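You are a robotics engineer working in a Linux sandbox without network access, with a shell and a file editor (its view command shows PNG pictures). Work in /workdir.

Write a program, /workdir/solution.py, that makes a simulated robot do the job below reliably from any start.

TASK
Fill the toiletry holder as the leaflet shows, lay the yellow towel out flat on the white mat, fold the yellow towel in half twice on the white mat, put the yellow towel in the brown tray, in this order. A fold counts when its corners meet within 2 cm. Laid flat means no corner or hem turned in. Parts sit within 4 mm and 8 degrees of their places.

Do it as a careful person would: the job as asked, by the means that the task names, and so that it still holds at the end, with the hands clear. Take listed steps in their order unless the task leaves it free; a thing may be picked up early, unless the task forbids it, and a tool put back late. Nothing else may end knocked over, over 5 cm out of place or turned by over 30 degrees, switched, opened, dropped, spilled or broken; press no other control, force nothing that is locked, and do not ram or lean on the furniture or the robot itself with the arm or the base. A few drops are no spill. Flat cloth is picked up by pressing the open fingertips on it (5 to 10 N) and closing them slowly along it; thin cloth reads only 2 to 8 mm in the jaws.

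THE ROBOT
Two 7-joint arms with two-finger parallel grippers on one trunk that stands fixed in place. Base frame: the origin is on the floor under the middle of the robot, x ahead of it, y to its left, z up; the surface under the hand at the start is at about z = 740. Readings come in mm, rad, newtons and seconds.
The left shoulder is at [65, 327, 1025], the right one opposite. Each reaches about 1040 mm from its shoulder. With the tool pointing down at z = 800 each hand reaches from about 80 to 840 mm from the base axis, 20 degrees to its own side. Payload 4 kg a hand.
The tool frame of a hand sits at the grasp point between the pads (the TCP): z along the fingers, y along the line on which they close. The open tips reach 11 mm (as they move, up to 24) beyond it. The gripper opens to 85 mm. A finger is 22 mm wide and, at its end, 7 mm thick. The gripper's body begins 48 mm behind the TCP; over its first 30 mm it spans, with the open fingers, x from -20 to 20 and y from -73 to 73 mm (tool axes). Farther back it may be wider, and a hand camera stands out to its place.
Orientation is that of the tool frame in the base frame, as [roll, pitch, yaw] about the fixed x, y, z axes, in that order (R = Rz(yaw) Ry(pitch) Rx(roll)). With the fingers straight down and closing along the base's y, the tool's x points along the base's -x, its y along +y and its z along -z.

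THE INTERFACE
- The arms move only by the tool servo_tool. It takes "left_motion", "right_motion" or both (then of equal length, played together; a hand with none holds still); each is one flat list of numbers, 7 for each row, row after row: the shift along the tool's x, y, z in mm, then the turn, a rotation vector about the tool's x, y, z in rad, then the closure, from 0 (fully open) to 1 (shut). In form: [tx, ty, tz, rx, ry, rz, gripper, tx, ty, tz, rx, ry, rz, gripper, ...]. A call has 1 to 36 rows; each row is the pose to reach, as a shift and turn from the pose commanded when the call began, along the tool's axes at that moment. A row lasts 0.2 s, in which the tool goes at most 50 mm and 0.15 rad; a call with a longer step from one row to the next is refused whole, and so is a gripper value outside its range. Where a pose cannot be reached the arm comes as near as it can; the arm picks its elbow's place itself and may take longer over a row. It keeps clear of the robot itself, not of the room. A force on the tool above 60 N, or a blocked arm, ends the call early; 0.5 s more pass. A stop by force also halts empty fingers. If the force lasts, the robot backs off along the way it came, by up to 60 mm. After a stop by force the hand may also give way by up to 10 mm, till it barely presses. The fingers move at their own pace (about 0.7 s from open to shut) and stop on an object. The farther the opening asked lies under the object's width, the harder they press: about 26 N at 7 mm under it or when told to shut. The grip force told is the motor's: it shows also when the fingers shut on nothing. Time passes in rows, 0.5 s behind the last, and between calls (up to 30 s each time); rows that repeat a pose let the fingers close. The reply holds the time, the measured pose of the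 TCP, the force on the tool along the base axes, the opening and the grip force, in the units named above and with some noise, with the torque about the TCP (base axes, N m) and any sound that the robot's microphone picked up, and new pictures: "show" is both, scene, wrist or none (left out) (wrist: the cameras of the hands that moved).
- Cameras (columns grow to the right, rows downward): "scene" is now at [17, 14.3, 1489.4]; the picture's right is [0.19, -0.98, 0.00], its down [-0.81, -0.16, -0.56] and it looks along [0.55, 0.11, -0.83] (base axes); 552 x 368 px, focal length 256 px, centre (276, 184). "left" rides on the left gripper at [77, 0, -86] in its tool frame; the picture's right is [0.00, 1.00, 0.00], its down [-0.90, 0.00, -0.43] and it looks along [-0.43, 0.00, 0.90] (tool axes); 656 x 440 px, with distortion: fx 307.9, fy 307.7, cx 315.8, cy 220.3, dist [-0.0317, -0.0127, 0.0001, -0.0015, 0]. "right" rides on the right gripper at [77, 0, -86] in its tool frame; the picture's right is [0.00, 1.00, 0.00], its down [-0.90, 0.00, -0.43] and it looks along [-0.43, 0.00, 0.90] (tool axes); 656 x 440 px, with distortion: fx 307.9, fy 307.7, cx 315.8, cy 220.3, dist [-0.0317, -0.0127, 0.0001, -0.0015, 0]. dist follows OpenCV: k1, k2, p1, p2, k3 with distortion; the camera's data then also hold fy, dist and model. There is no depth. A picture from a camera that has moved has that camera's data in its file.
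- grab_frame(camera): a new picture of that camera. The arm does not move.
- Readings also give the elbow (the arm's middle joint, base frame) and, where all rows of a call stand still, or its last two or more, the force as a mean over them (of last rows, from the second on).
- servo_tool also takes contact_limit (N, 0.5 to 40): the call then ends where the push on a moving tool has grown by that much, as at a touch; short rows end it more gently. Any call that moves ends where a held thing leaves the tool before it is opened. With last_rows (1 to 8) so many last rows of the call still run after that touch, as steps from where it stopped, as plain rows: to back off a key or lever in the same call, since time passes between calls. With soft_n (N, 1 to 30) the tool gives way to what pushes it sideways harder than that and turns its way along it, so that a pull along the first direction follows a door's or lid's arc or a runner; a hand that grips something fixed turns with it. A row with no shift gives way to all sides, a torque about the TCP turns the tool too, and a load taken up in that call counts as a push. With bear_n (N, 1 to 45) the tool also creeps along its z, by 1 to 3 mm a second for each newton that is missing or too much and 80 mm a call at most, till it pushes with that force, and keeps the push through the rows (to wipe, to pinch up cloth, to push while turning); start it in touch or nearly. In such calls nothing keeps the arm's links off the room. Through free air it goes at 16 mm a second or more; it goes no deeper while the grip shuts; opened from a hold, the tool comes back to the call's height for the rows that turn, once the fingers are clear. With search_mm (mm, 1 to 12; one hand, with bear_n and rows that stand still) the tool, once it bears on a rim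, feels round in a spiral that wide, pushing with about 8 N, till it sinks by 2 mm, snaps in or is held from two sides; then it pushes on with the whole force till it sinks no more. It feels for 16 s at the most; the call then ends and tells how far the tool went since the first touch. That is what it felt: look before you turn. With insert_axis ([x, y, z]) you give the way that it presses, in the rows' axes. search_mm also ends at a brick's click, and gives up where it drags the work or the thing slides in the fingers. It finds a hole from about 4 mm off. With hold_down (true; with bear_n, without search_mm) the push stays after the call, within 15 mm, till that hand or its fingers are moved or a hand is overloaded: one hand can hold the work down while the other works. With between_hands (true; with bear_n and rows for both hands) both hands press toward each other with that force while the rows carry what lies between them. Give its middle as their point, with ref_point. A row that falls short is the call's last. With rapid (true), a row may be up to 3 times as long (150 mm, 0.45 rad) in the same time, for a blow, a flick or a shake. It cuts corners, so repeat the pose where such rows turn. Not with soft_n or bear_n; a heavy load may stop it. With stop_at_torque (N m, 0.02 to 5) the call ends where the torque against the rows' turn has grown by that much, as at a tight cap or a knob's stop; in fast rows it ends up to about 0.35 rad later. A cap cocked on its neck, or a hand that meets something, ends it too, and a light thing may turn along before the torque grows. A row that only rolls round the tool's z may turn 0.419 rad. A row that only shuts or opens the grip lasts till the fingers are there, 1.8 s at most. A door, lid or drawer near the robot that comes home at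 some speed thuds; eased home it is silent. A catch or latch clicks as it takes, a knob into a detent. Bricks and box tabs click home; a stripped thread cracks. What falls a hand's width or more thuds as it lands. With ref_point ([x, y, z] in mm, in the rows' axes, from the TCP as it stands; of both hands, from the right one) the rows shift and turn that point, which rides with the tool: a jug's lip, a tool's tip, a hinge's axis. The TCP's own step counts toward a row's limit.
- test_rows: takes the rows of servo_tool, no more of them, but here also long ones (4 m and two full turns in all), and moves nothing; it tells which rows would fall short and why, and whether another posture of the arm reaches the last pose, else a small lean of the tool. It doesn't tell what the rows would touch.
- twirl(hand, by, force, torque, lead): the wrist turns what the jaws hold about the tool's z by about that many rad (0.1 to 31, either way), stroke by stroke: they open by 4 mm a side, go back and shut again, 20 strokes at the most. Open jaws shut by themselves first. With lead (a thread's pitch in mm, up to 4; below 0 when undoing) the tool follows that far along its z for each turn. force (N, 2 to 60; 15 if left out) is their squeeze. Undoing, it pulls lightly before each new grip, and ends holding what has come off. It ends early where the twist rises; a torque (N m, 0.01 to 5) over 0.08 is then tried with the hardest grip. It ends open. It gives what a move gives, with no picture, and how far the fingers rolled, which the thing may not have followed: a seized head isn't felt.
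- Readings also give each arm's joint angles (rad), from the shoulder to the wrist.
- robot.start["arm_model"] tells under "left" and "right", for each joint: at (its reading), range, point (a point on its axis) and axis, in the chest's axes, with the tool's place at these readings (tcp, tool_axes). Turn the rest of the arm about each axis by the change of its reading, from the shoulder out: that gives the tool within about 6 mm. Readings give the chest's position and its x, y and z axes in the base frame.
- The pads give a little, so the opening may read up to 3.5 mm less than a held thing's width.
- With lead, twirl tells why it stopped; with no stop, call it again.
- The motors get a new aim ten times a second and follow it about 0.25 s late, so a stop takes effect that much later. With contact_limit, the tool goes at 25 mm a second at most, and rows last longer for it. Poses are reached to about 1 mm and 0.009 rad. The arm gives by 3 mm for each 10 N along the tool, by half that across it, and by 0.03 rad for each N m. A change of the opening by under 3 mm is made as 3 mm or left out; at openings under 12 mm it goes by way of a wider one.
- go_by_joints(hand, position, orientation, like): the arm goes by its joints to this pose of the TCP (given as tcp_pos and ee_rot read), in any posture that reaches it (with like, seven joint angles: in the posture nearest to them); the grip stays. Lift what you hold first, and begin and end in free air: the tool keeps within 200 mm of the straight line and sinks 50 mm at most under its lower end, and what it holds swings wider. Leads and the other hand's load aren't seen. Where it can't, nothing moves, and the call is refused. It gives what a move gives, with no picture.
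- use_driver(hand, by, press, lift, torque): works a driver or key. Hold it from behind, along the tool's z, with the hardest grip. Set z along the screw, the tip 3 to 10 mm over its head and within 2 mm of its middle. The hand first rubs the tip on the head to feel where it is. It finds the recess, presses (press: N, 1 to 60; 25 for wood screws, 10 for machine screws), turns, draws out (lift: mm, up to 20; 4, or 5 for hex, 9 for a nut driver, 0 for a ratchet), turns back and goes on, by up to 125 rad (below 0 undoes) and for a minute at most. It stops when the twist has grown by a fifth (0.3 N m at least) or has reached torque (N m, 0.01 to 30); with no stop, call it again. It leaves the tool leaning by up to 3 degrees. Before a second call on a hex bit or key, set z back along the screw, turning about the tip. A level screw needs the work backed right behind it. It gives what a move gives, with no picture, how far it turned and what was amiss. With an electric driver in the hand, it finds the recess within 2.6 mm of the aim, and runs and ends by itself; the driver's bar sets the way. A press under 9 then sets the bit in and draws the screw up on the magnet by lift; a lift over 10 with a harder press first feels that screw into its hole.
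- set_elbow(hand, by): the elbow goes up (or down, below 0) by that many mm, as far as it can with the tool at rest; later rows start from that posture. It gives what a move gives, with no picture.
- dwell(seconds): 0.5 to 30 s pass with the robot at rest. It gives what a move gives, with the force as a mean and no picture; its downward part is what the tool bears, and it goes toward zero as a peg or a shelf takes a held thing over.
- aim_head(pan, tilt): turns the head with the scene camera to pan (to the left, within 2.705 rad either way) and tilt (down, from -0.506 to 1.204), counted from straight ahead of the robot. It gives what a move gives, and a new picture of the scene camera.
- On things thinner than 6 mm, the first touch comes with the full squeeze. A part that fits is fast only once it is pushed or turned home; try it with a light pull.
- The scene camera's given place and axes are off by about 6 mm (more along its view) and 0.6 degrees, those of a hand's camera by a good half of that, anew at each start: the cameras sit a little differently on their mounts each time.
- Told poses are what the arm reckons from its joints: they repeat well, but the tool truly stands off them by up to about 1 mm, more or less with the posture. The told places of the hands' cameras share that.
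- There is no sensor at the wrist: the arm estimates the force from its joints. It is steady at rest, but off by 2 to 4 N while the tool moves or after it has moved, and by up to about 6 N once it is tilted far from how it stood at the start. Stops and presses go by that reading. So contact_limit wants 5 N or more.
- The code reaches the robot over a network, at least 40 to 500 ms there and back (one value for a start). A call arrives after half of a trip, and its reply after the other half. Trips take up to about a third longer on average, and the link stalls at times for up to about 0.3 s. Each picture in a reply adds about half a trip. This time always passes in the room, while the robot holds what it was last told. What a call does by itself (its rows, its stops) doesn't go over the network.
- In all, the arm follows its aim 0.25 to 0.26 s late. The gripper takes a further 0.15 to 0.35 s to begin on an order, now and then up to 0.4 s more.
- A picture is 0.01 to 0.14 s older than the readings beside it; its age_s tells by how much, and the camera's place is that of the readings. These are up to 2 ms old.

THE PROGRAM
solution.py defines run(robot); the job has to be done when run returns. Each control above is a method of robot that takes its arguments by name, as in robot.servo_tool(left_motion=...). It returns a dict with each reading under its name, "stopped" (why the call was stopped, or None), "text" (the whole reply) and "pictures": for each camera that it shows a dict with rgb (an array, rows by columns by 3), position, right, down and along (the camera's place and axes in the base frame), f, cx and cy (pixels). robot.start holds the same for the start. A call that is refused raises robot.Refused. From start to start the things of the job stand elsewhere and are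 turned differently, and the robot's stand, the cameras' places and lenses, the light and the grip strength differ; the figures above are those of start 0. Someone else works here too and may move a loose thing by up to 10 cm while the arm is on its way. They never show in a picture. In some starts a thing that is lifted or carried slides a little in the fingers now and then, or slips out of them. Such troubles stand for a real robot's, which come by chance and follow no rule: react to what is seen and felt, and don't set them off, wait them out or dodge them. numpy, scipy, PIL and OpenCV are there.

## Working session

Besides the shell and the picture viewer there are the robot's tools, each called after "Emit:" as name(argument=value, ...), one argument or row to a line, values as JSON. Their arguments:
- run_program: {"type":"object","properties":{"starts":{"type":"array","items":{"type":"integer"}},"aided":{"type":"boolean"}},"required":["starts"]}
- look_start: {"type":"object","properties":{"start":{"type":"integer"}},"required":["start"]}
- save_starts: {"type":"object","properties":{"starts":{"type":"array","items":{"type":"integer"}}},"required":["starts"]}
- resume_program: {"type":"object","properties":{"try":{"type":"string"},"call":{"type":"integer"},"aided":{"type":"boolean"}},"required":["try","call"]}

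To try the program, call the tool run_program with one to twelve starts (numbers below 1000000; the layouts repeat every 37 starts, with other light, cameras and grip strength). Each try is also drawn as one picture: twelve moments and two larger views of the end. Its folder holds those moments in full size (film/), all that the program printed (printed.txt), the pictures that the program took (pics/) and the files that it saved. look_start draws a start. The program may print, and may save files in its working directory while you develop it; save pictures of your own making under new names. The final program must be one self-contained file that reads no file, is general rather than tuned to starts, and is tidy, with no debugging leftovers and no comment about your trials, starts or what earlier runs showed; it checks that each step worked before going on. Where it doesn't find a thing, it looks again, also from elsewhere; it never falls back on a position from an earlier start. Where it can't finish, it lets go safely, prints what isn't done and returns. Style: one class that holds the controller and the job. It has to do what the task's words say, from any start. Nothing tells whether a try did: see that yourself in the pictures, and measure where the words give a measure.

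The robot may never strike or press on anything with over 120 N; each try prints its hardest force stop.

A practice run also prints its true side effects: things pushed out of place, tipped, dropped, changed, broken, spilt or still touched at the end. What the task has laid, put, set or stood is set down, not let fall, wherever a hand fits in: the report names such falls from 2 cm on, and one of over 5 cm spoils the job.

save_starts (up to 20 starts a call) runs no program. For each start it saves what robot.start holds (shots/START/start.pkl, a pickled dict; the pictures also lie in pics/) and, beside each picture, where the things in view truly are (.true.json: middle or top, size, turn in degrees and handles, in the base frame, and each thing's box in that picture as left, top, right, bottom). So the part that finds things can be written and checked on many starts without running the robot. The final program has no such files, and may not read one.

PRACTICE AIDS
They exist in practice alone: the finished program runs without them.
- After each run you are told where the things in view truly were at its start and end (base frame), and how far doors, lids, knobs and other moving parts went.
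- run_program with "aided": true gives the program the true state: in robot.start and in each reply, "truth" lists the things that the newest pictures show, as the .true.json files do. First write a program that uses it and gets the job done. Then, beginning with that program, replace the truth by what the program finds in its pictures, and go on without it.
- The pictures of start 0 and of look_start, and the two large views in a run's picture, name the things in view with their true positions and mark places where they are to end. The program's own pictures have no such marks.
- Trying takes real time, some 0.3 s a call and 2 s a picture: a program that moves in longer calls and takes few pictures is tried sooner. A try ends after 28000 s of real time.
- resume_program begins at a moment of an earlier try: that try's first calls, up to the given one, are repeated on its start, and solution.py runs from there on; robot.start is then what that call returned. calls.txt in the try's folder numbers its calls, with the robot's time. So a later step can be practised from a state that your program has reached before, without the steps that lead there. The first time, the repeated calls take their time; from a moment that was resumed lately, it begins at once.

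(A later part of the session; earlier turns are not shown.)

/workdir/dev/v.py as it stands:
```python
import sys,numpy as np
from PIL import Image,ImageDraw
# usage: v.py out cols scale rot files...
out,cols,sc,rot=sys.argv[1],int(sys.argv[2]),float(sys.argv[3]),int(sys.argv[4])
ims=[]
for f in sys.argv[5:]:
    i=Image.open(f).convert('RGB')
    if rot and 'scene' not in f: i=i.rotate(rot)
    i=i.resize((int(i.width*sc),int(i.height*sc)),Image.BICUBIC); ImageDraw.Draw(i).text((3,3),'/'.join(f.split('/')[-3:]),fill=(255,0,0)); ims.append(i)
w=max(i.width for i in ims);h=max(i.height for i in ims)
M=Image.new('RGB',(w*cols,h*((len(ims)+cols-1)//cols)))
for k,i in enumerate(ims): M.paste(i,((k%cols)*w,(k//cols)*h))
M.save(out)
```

View /workdir/dev/a.png

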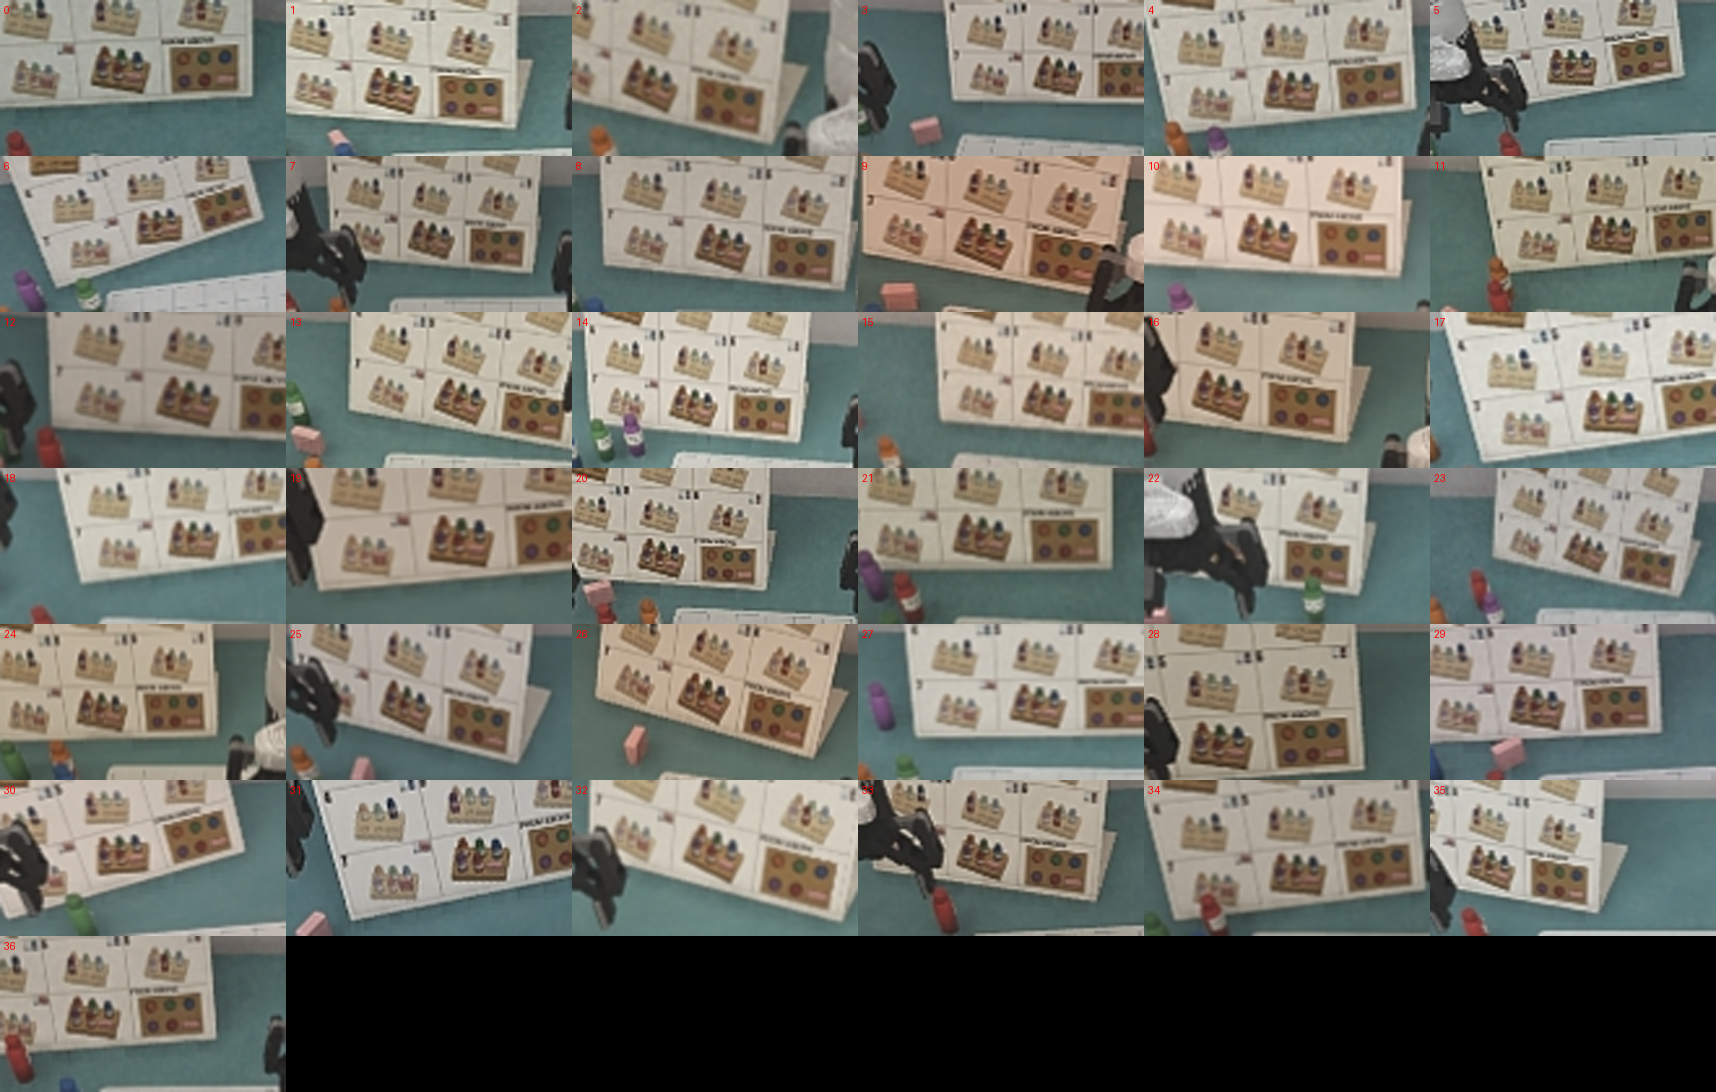

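```bash
cd /workdir; cat > dev/base.py <<'E'
import numpy as np, cv2, time, pickle
from scipy.spatial.transform import Rotation as Rot
np.set_printoptions(precision=2,suppress=True,linewidth=160)
def down(yaw=0.0, tilt=(0,0)):
    """tool x (camera side) at azimuth yaw (deg); fingers lean toward the horizontal vector tilt (deg)"""
    R=Rot.from_euler('z',np.radians(yaw)).as_matrix()@np.diag([1.,-1,-1])
    t=np.radians(np.array(tilt,float))
    return Rot.from_rotvec([t[1],-t[0],0]).as_matrix()@R
def tip(w): return 24-57.15*(1-np.sqrt(1-((w/2-5)/57.15)**2))
def clos(w): return float(np.clip(1-w/85.3,0,1))
class B:
    def __init__(s,robot):
        s.r=robot; s.st=dict(robot.start); s.n=0
        s.g={h:(1.0 if s.st[h+'_grip_force']>5 else clos(s.st[h+'_gripper_width'])) for h in('left','right')}
    def upd(s,rep):
        s.st.update(rep); return rep
    def pose(s,h):
        return np.array(s.st[h+'_tcp_pos'],float),Rot.from_euler('xyz',s.st[h+'_ee_rot']).as_matrix()
    def log(s,tag,hs,rep,t0):
        s.n+=1
        print(s.n,tag,' | '.join(f"{h[0]} p{s.st[h+'_tcp_pos']} q{np.round(s.st[h+'_joint angles'],1).tolist()} F{s.st[h+'_ft_force']} w{s.st[h+'_gripper_width']} gf{s.st[h+'_grip_force']}" for h in hs),rep['stopped'],rep.get('clock'),round(time.time()-t0,1))
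        known=('clock','left_','right_','left joints','right joints','chest','head','truth')
        for l in rep['text'].split('\n'):
            if not l.startswith(known): print('    >',l[:300])
    def rows(s,T,**kw):
        """T: hand -> list of (p,R,g), one a row"""
        for h,L in T.items():
            p,R=s.pose(h); rows=[]
            for (q,Q,g) in L:
                rows+=list(R.T@(np.array(q,float)-p))+list(Rot.from_matrix(R.T@Q).as_rotvec())+[g]
            s.g[h]=L[-1][2]
            kw[h+'_motion']=[float(x) for x in rows]
        t0=time.time(); rep=s.upd(s.r.servo_tool(**kw)); s.log('rows',T,rep,t0); return rep
    def path(s,left=None,right=None,step=40,turn=0.14,hold=1,**kw):
        W={h:t for h,t in (('left',left),('right',right)) if t is not None}
        cur={h:s.pose(h)+(s.g[h],) for h in W}; T={h:[] for h in W}
        for k in range(len(next(iter(W.values())))):
            n=1;D={}
            for h in W:
                t=W[h][k]; p,R,g=cur[h]
                q=np.array(t[0],float); Q=t[1] if len(t)>1 and t[1] is not None else R; G=t[2] if len(t)>2 else g
                w=Rot.from_matrix(R.T@Q).as_rotvec(); D[h]=(q,w,G,Q)
                n=max(n,int(np.ceil(max(np.linalg.norm(q-p)/step,np.linalg.norm(w)/turn))))
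            for h in W:
                p,R,g=cur[h]; q,w,G,Q=D[h]
                T[h]+=[(p+(q-p)*i/n,R@Rot.from_rotvec(w*i/n).as_matrix(),g+(G-g)*i/n) for i in range(1,n+1)]
                cur[h]=(q,Q,G)
        for h in W: T[h]+=[T[h][-1]]*hold
        N=len(next(iter(T.values())))
        for i in range(0,N,36):
            rep=s.rows({h:T[h][i:i+36] for h in T},**kw)
            if rep['stopped']: break
        return rep
    def go(s,left=None,right=None,**kw):
        return s.path([left] if left is not None else None,[right] if right is not None else None,**kw)
    def pic(s,c):
        t0=time.time(); rep=s.upd(s.r.grab_frame(camera=c)); s.n+=1; s.truth(); return rep['pictures'][c]
    def truth(s):
        for t in s.things():
            if t['name']=='yellow towel': print(s.n,'   TOWEL',t['centre'],t['own_corners'],t['lies_open'],t['top_z'])
    def things(s):
        t=s.st.get('truth',[])
        return t['things'] if isinstance(t,dict) else t
    def thing(s,n): return [t for t in s.things() if t['name']==n][0]
    def joints(s,h,p,R,like):
        t0=time.time(); rep=s.upd(s.r.go_by_joints(hand=h,position=[float(x) for x in p],orientation=[float(x) for x in Rot.from_matrix(R).as_euler('xyz')],like=like)); s.log('joints',[h],rep,t0)
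    def pinch(s,h,w0,n=10,force=7):
        p,R=s.pose(h)
        return s.rows({h:[(p,R,clos(w0))]*3+[(p,R,clos(w0*(1-i/n))) for i in range(1,n+1)]+[(p,R,1.0)]*2},bear_n=force)
E
cat dev/base.py > solution.py; cat >> solution.py <<'E'
def run(robot):
    b=B(robot)
    print(b.st['truth'] if 'truth' in b.st else None)
    T=b.thing('yellow towel'); C=np.array(T['own_corners'])
    b.joints('right',[450,-330,1050],down(-90),[0,0.4,0,1.5,0,1.2,-1.57])
    b.joints('left',[450,330,1050],down(90),[0,0.4,0,1.5,0,1.2,-1.57])
    b.pic('scene')
    A,D=C[0],C[3]
    # D with the left hand, closing along y
    b.go(left=([D[0]+15,D[1]-15,850],down(15),clos(50)))
    b.pic('left')
    b.go(left=([D[0]+15,D[1]-15,750],),contact_limit=6)
    b.pic('left')
    b.pinch('left',50)
    b.pic('left')
    b.go(left=([D[0]+70,D[1],830],),step=20)
    b.pic('left'); b.pic('scene')
    b.go(right=([A[0]+15,A[1]-12,850],down(-165),clos(50)))
    b.pic('right')
    b.go(right=([A[0]+15,A[1]-12,750],),contact_limit=6)
    b.pinch('right',50)
    b.pic('right')
    b.go(right=([A[0]+15,A[1]-12,830],),step=20)
    b.pic('right'); b.pic('scene')
E
```

```text
(no output)
```

Emit:
run_program(
  starts=[0],
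  aided=true,
)

```text
start 0: the program ran to its end; ended at 61 s after 20 calls; force stops 0; side effects: bath towel is still touched; picture: runs/005_start0/film.png
truly, at the start (base frame, mm): toiletry holder middle [435.0, 549.0, 754.0], turned -17.0 degrees; orange hair wash bottle middle [586.0, 602.0, 783.0], turned -42.0 degrees; green hair balm bottle middle [634.0, 525.0, 783.0], turned -119.0 degrees; blue shower gel bottle middle [673.0, 648.0, 783.0], turned 15.0 degrees; purple hand cream bottle middle [402.0, 429.0, 783.0], turned 156.0 degrees; red bath foam bottle middle [633.0, 399.0, 783.0], turned 165.0 degrees; pink soap bar middle [487.0, 404.0, 762.0], turned -100.0 degrees; yellow towel middle [440.0, -202.0, 752.0], its own corners [[359.0, -99.0, 743.0], [433.0, -375.0, 745.0], [514.0, -292.0, 743.0], [450.0, -35.0, 761.0]], 46% lying open; white mat top [530.0, 150.0, 742.0], turned -90.0 degrees; brown tray top [666.0, -171.0, 745.0], turned -71.0 degrees; brown tray middle [666.0, -171.0, 752.0], turned -71.0 degrees
truly, at the end (base frame, mm): purple hand cream bottle middle [402.0, 429.0, 783.0], turned 156.0 degrees; red bath foam bottle middle [633.0, 399.0, 783.0], turned 165.0 degrees; pink soap bar middle [487.0, 404.0, 762.0], turned -100.0 degrees; yellow towel middle [465.0, -161.0, 758.0], its own corners [[388.0, -53.0, 743.0], [426.0, -330.0, 745.0], [509.0, -264.0, 743.0], [513.0, -36.0, 840.0]], 46% lying open; white mat top [530.0, 150.0, 742.0], turned -90.0 degrees; brown tray top [666.0, -171.0, 745.0], turned -71.0 degrees; brown tray middle [666.0, -171.0, 752.0], turned -71.0 degrees
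d): the force on the tool changed by as much as was asked; the commanded pose now lies on the row's line, as far along as the tool got
7    TOWEL [440.0, -202.0, 752.0] [[359.0, -99.0, 743.0], [433.0, -375.0, 745.0], [514.0, -292.0, 743.0], [448.0, -40.0, 763.0]] 0.46 773.0
8 rows l p[465.6, -51.2, 768.7] q[0.5, 0.9, -0.4, 1.4, 0.4, 0.9, -1.3] F[0.3, -0.8, 6.8] w6.7 gf10.6 None 43.5 29.9
9    TOWEL [442.0, -194.0, 752.0] [[358.0, -99.0, 743.0], [432.0, -369.0, 744.0], [511.0, -283.0, 743.0], [459.0, -53.0, 783.0]] 0.44 783.0
10 rows l p[519.6, -34.1, 825.6] q[0.5, 0.9, -0.4, 1.3, 0.4, 1.0, -1.2] F[0.0, -1.9, 0.1] w4.3 gf25.3 None 46.1 9.2
11    TOWEL [465.0, -161.0, 758.0] [[388.0, -53.0, 743.0], [426.0, -330.0, 745.0], [509.0, -264.0, 743.0], [513.0, -36.0, 839.0]] 0.46 839.0
12    TOWEL [465.0, -161.0, 758.0] [[388.0, -53.0, 743.0], [426.0, -330.0, 745.0], [509.0, -264.0, 743.0], [513.0, -36.0, 839.0]] 0.46 839.0
13 rows r p[373.7, -110.5, 850.2] q[1.1, 0.5, 0.6, 2.0, -0.4, 0.7, -3.1] F[0.2, -0.9, -0.8] w49.6 gf0.1 None 50.0 11.5
14    TOWEL [465.0, -161.0, 758.0] [[388.0, -53.0, 743.0], [426.0, -330.0, 745.0], [509.0, -264.0, 743.0], [513.0, -36.0, 840.0]] 0.46 840.0
15 rows r p[373.7, -112.1, 761.0] q[1.0, 0.7, 0.6, 2.1, -0.8, 0.6, -2.7] F[0.3, -0.3, -0.1] w49.6 gf0.2 stopped in row 3 (right hand): the force on the tool changed by as much as was asked; the commanded pose now lies on the row's line, as far along as the tool got 55.2 14.2
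    > stopped in row 3 (right hand): the force on the tool changed by as much as was asked; the commanded pose now lies on the row's line, as far along as the tool got
16 rows r p[374.3, -111.1, 763.2] q[1.0, 0.7, 0.6, 2.1, -0.8, 0.6, -2.8] F[-0.3, 0.1, -0.6] w29.9 gf0.0 stopped in row 6 (right hand): the held thing left the tool; the commanded pose is now the measured one 57.6 7.5
    > stopped in row 6 (right hand): the held thing left the tool; the commanded pose is now the measured one
17    TOWEL [465.0, -161.0, 758.0] [[388.0, -53.0, 743.0], [426.0, -330.0, 745.0], [509.0, -264.0, 743.0], [513.0, -36.0, 840.0]] 0.46 840.0
18 rows r p[374.2, -112.1, 829.8] q[1.2, 0.6, 0.8, 2.0, -0.6, 0.8, -2.8] F[0.4, 0.1, -1.1] w0.0 gf21.4 None 59.8 5.5
19    TOWEL [465.0, -161.0, 758.0] [[388.0, -53.0, 743.0], [426.0, -330.0, 745.0], [509.0, -264.0, 743.0], [513.0, -36.0, 840.0]] 0.46 840.0
20    TOWEL [465.0, -161.0, 758.0] [[388.0, -53.0, 743.0], [426.0, -330.0, 745.0], [509.0, -264.0, 743.0], [513.0, -36.0, 840.0]] 0.46 840.0
```

```bash
cd /workdir; R=runs/005_start0; head -12 $R/printed.txt | cut -c1-300; ls $R/pics/*.png; python3 dev/v.py dev/a.png 3 0.8 180 $(ls $R/pics/*.png | tail -n +4)
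```

```text
[{'name': 'toiletry holder', 'centre': [435.0, 549.0, 754.0], 'size': [176.0, 112.0, 28.0], 'yaw': -17.0, 'tilt': 0, 'foot_top_z': [740.0, 768.0]}, {'name': 'orange hair wash bottle', 'centre': [586.0, 602.0, 783.0], 'size': [32.0, 32.0, 86.0], 'yaw': -42.0, 'tilt': 0, 'foot_top_z': [740.0, 826.0]},
1 joints r p[450.0, -330.6, 1050.3] q[-0.1, 0.2, -0.1, 1.6, 0.0, 1.3, -1.6] F[1.1, 0.9, -1.0] w85.3 gf0.1 None 12.2 13.5
2 joints l p[449.4, 330.0, 1050.2] q[-0.1, 0.2, -0.1, 1.6, 0.0, 1.3, -1.6] F[0.8, -0.5, -0.2] w85.3 gf0.0 None 24.9 15.5
3    TOWEL [440.0, -202.0, 752.0] [[359.0, -99.0, 743.0], [433.0, -375.0, 745.0], [514.0, -292.0, 743.0], [450.0, -35.0, 761.0]] 0.46 773.0
4 rows l p[466.0, -51.1, 851.4] q[0.5, 0.8, -0.4, 1.4, 0.3, 1.0, -1.3] F[-0.6, -1.4, 1.3] w49.9 gf0.0 None 28.5 3.1
5    TOWEL [440.0, -202.0, 752.0] [[359.0, -99.0, 743.0], [433.0, -375.0, 745.0], [514.0, -292.0, 743.0], [450.0, -35.0, 761.0]] 0.46 773.0
6 rows l p[465.5, -51.3, 765.0] q[0.5, 0.9, -0.4, 1.4, 0.4, 0.8, -1.3] F[1.5, 0.4, 3.4] w50.5 gf0.1 stopped in row 3 (left hand): the force on the tool changed by as much as was asked; the commanded pose now lies on the row's line, as far along as the tool got 33.7 7.2
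    > stopped in row 3 (left hand): the force on the tool changed by as much as was asked; the commanded pose now lies on the row's line, as far along as the tool got
7    TOWEL [440.0, -202.0, 752.0] [[359.0, -99.0, 743.0], [433.0, -375.0, 745.0], [514.0, -292.0, 743.0], [448.0, -40.0, 763.0]] 0.46 773.0
8 rows l p[465.6, -51.2, 768.7] q[0.5, 0.9, -0.4, 1.4, 0.4, 0.9, -1.3] F[0.3, -0.8, 6.8] w6.7 gf10.6 None 43.5 29.9
9    TOWEL [442.0, -194.0, 752.0] [[358.0, -99.0, 743.0], [432.0, -369.0, 744.0], [511.0, -283.0, 743.0], [459.0, -53.0, 783.0]] 0.44 783.0
10 rows l p[519.6, -34.1, 825.6] q[0.5, 0.9, -0.4, 1.3, 0.4, 1.0, -1.2] F[0.0, -1.9, 0.1] w4.3 gf25.3 None 46.1 9.2
runs/005_start0/pics/000_left.png
runs/005_start0/pics/000_right.png
runs/005_start0/pics/000_scene.png
runs/005_start0/pics/005_scene.png
runs/005_start0/pics/007_left.png
runs/005_start0/pics/010_left.png
runs/005_start0/pics/013_left.png
runs/005_start0/pics/015_left.png
runs/005_start0/pics/016_scene.png
runs/005_start0/pics/018_right.png
runs/005_start0/pics/022_right.png
runs/005_start0/pics/024_right.png
runs/005_start0/pics/025_scene.png
```

View /workdir/dev/a.png

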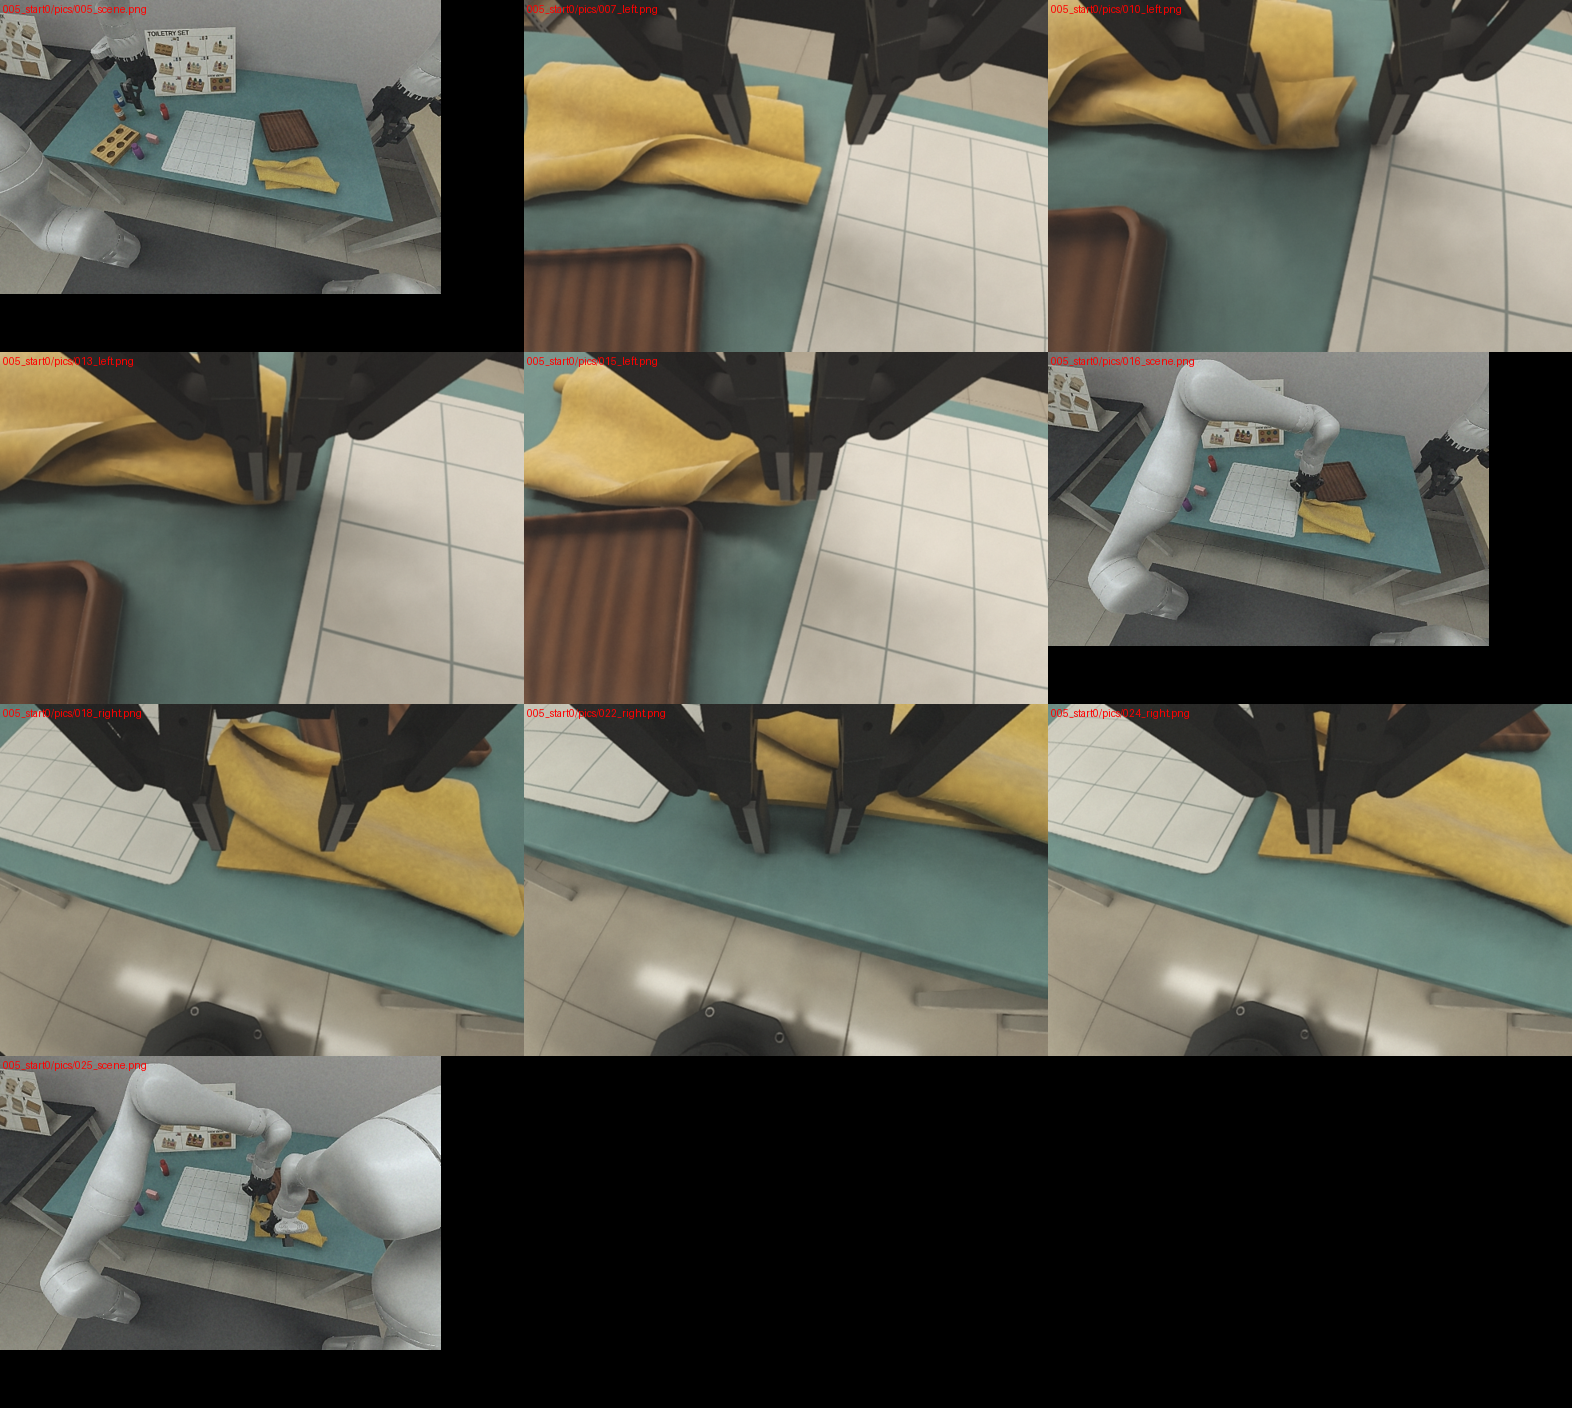

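View /workdir/runs/005_start0/film.png

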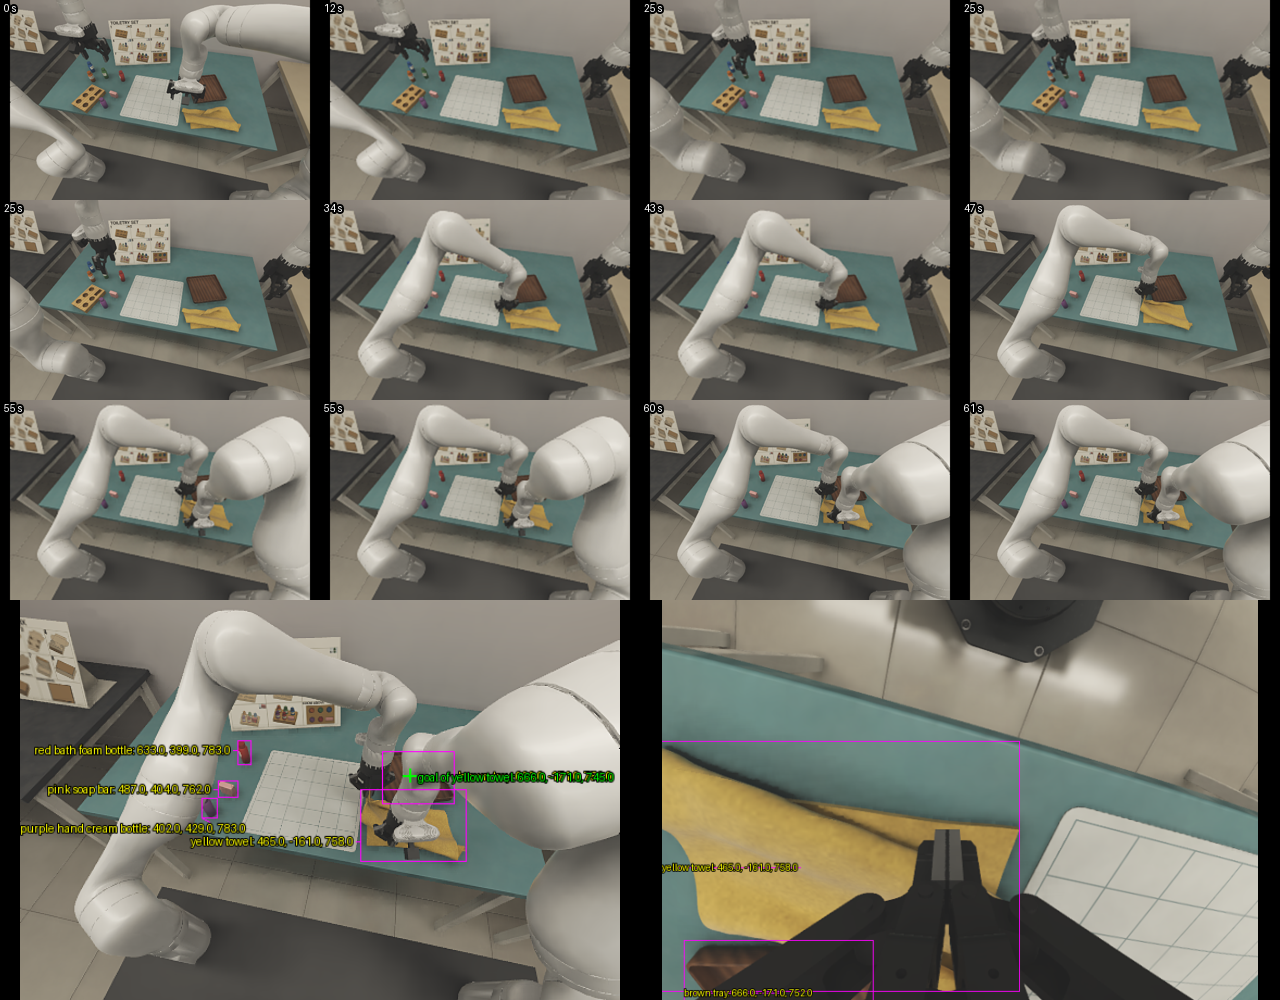

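```bash
cd /workdir; cat dev/base.py > solution.py; cat >> solution.py <<'E'
def run(robot):
    b=B(robot)
    b.go(left=([500,-60,1000],),step=30)
    b.go(left=([500,-60,1190],),right=([400,-400,950],down(-120,(20,55))),step=30,hold=4)
    b.pic('scene'); b.pic('right')
    b.path(left=[([500,-130,1190],),([500,-110,1130],),([500,60,920],),([500,260,790],)],step=20,hold=3)
    b.go(right=([500,-50,1050],down(-90)))
    b.pic('scene'); b.pic('right')
E
```

```text
(no output)
```

Emit:
resume_program(
  try="runs/005_start0",
  call=12,
  aided=true,
)

```text
start 0: the program crashed; ended at 54 s after 6 calls; force stops 0; side effects: bath towel is still touched; picture: runs/006_start0/film.png
truly, at the start (base frame, mm): toiletry holder middle [435.0, 549.0, 754.0], turned -17.0 degrees; orange hair wash bottle middle [586.0, 602.0, 783.0], turned -42.0 degrees; green hair balm bottle middle [634.0, 525.0, 783.0], turned -119.0 degrees; blue shower gel bottle middle [673.0, 648.0, 783.0], turned 15.0 degrees; purple hand cream bottle middle [402.0, 429.0, 783.0], turned 156.0 degrees; red bath foam bottle middle [633.0, 399.0, 783.0], turned 165.0 degrees; pink soap bar middle [487.0, 404.0, 762.0], turned -100.0 degrees; yellow towel middle [440.0, -202.0, 752.0], its own corners [[359.0, -99.0, 743.0], [433.0, -375.0, 745.0], [514.0, -292.0, 743.0], [450.0, -35.0, 761.0]], 46% lying open; white mat top [530.0, 150.0, 742.0], turned -90.0 degrees; brown tray top [666.0, -171.0, 745.0], turned -71.0 degrees; brown tray middle [666.0, -171.0, 752.0], turned -71.0 degrees
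truly, at the end (base frame, mm): toiletry holder middle [435.0, 549.0, 754.0], turned -17.0 degrees; orange hair wash bottle middle [586.0, 602.0, 783.0], turned -42.0 degrees; green hair balm bottle middle [634.0, 525.0, 783.0], turned -119.0 degrees; blue shower gel bottle middle [673.0, 648.0, 783.0], turned 15.0 degrees; purple hand cream bottle middle [402.0, 429.0, 783.0], turned 156.0 degrees; red bath foam bottle middle [633.0, 399.0, 783.0], turned 165.0 degrees; pink soap bar middle [487.0, 404.0, 762.0], turned -100.0 degrees; yellow towel middle [478.0, -65.0, 963.0], its own corners [[528.0, -21.0, 939.0], [440.0, -70.0, 772.0], [445.0, -116.0, 888.0], [491.0, -63.0, 1165.0]], 13% lying open; white mat top [530.0, 150.0, 742.0], turned -90.0 degrees; brown tray top [666.0, -171.0, 745.0], turned -71.0 degrees; brown tray middle [666.0, -171.0, 752.0], turned -71.0 degrees
1 rows l p[500.2, -59.7, 999.5] q[0.5, 0.8, -0.4, 1.0, 0.3, 1.5, -1.2] F[-0.5, -1.2, 0.8] w4.3 gf25.4 None 49.0 8.4
2 rows l p[499.5, -58.7, 1150.9] q[0.7, 0.8, -0.2, 0.2, 0.2, 2.1, -1.0] F[0.3, -0.9, 0.0] w4.3 gf25.9 | r p[405.2, -392.0, 961.0] q[-0.8, 0.5, 0.0, 2.0, -0.8, 1.3, -0.7] F[1.5, -0.9, -0.7] w85.3 gf0.1 None 51.5 9.9
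    > left hand out of reach, approached as far as the arm can: row 8 (row 8: joint 6 at its end (1 is at the shoulder); short by 19.0 mm and 0.0 rad)
3    TOWEL [477.0, -61.0, 963.0] [[528.0, -2.0, 941.0], [438.0, -71.0, 772.0], [448.0, -119.0, 888.0], [492.0, -60.0, 1165.0]] 0.14 1165.0
4    TOWEL [480.0, -64.0, 962.0] [[529.0, -29.0, 938.0], [445.0, -69.0, 771.0], [444.0, -113.0, 887.0], [492.0, -60.0, 1165.0]] 0.13 1165.0
5 rows l p[499.0, -61.6, 1151.4] q[0.7, 0.8, -0.0, 0.3, 0.0, 2.1, -1.0] F[0.5, -0.6, 0.0] w4.3 gf26.3 None 53.5 4.7
    > left hand out of reach, approached as far as the arm can: row 1 (row 1: joint 6 at its end (1 is at the shoulder); short by 13.0 mm and 0.0 rad)
Traceback (most recent call last):
  File "solution.py", line 75, in run
    b.path(left=[([500,-130,1190],),([500,-110,1130],),([500,60,920],),([500,260,790],)],step=20,hold=3)
    ~~~~~~^^^^^^^^^^^^^^^^^^^^^^^^^^^^^^^^^^^^^^^^^^^^^^^^^^^^^^^^^^^^^^^^^^^^^^^^^^^^^^^^^^^^^^^^^^^^^^
  File "solution.py", line 51, in path
    rep=s.rows({h:T[h][i:i+36] for h in T},**kw)
  File "solution.py", line 33, in rows
    t0=time.time(); rep=s.upd(s.r.servo_tool(**kw)); s.log('rows',T,rep,t0); return rep
                              ~~~~~~~~~~~~~~^^^^^^
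Refused: row 1 steps farther than a row can; nothing moved
```

```bash
cd /workdir; cat > dev/last.sh <<'E'
#!/bin/bash
# last.sh [cols] [scale] [skip]
R=$(ls -d runs/*/ | tail -1); echo $R
python3 dev/v.py dev/a.png ${1:-3} ${2:-0.8} 0 $(ls ${R}pics/*.png | tail -n +$((${3:-3}+1)))
E
chmod +x dev/last.sh; dev/last.sh 2 1.1; ls runs/006*/pics
```

```text
runs/006_start0/
017_scene.json
017_scene.png
020_scene.json
020_scene.png
021_right.json
021_right.pngTraceback (most recent call last):
  File "/workdir/dev/v.py", line 10, in <module>
    w=max(i.width for i in ims);h=max(i.height for i in ims)
ValueError: max() iterable argument is empty
```

View /workdir/dev/a.png

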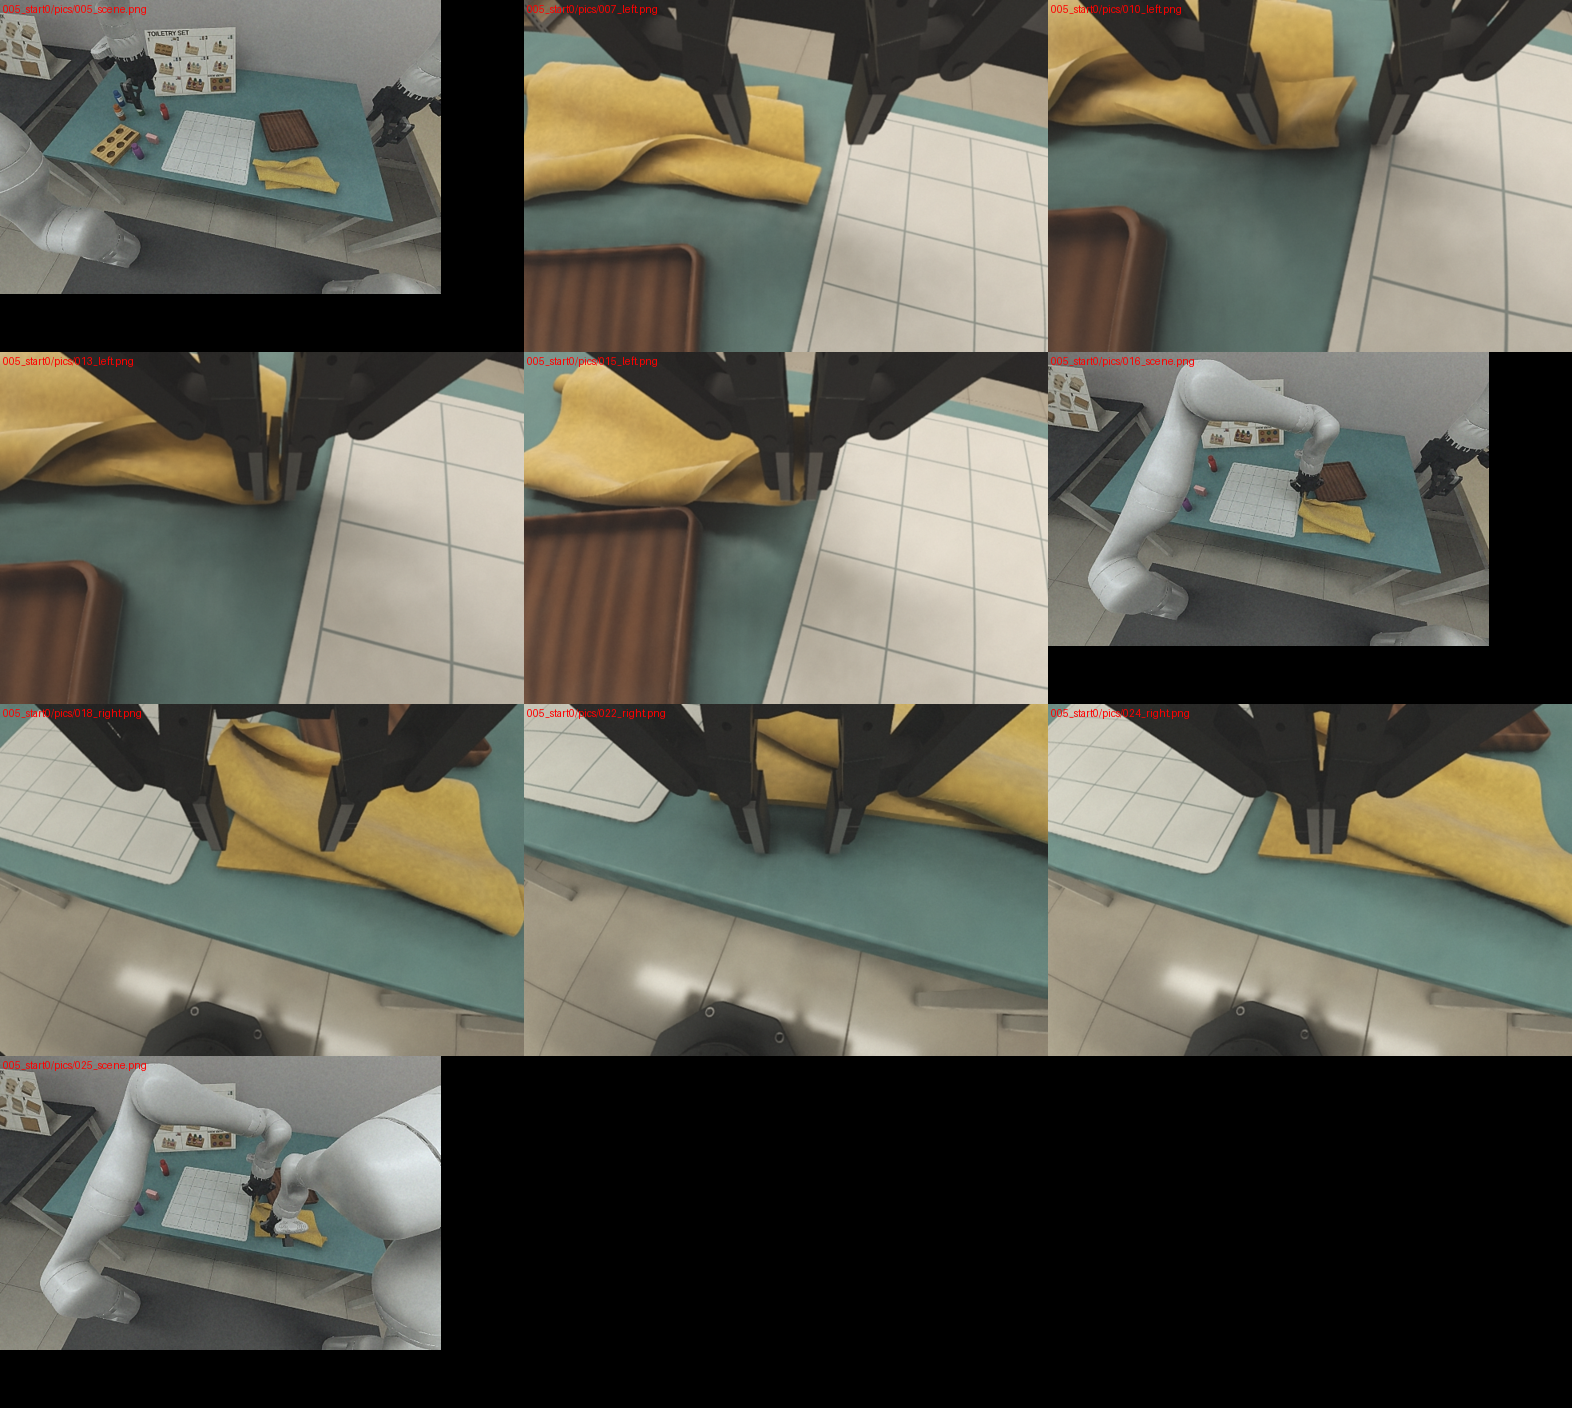

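```bash
cd /workdir; dev/last.sh 2 1.2 1; cat runs/006*/calls.txt | tail -8
```

```text
runs/006_start0/
10 46.1 s servo_tool
11 46.4 s grab_frame
12 46.7 s grab_frame
13 49.0 s servo_tool
14 51.5 s servo_tool
15 51.8 s grab_frame
16 52.2 s grab_frame
17 53.5 s servo_tool
```

View /workdir/dev/a.png

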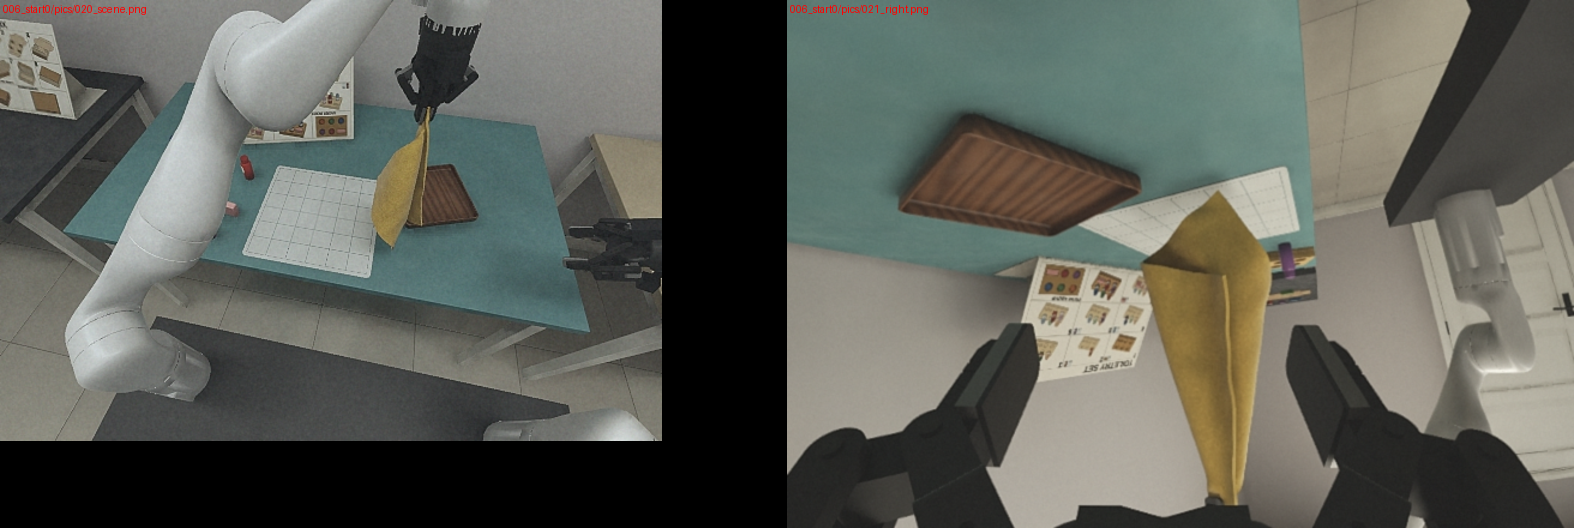

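```bash
cd /workdir; sed -i "s/            if rep\['stopped'\]: break/            if rep['stopped'] or 'out of reach' in rep['text']: break/" dev/base.py
cat dev/base.py > solution.py; cat >> solution.py <<'E'
def run(robot):
    b=B(robot)
    b.pic('scene')
    T=b.thing('yellow towel'); C=np.array(T['own_corners'])
    A,D=C[0],C[3]
    b.go(right=([D[0]+12,D[1]-18,800],down(10),clos(50)))
    b.go(right=([D[0]+12,D[1]-18,768],))
    b.pinch('right',50,n=5)
    b.path(right=[([D[0]+20,D[1],800],),([600,120,810],)],step=25)
    b.pic('scene')
    T=b.thing('yellow towel'); C=np.array(T['own_corners']); A,Bc=C[0],C[1]
    u=(Bc-A)[:2]; u/=np.linalg.norm(u); v=np.array([-u[1],u[0]])
    yaw=np.degrees(np.arctan2(v[1],v[0])); print('yaw',yaw)
    P=A[:2]+18*u+12*v
    b.go(left=([P[0],P[1],870],down(yaw),clos(50)))
    b.pic('left')
    b.go(left=([P[0],P[1],768],))
    b.pinch('left',50,n=5)
    b.pic('left')
    b.path(left=[([P[0],P[1],850],),([420,230,1080],down(-90))],right=[([600,110,850],),([420,0,1080],down(-90))],step=30,hold=3)
    b.pic('scene')
    b.go(left=([420,270,1080],),right=([420,10,1080],),step=10,hold=3)
    b.pic('scene');b.pic('left');b.pic('right')
E
```

```text
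(no output)
```

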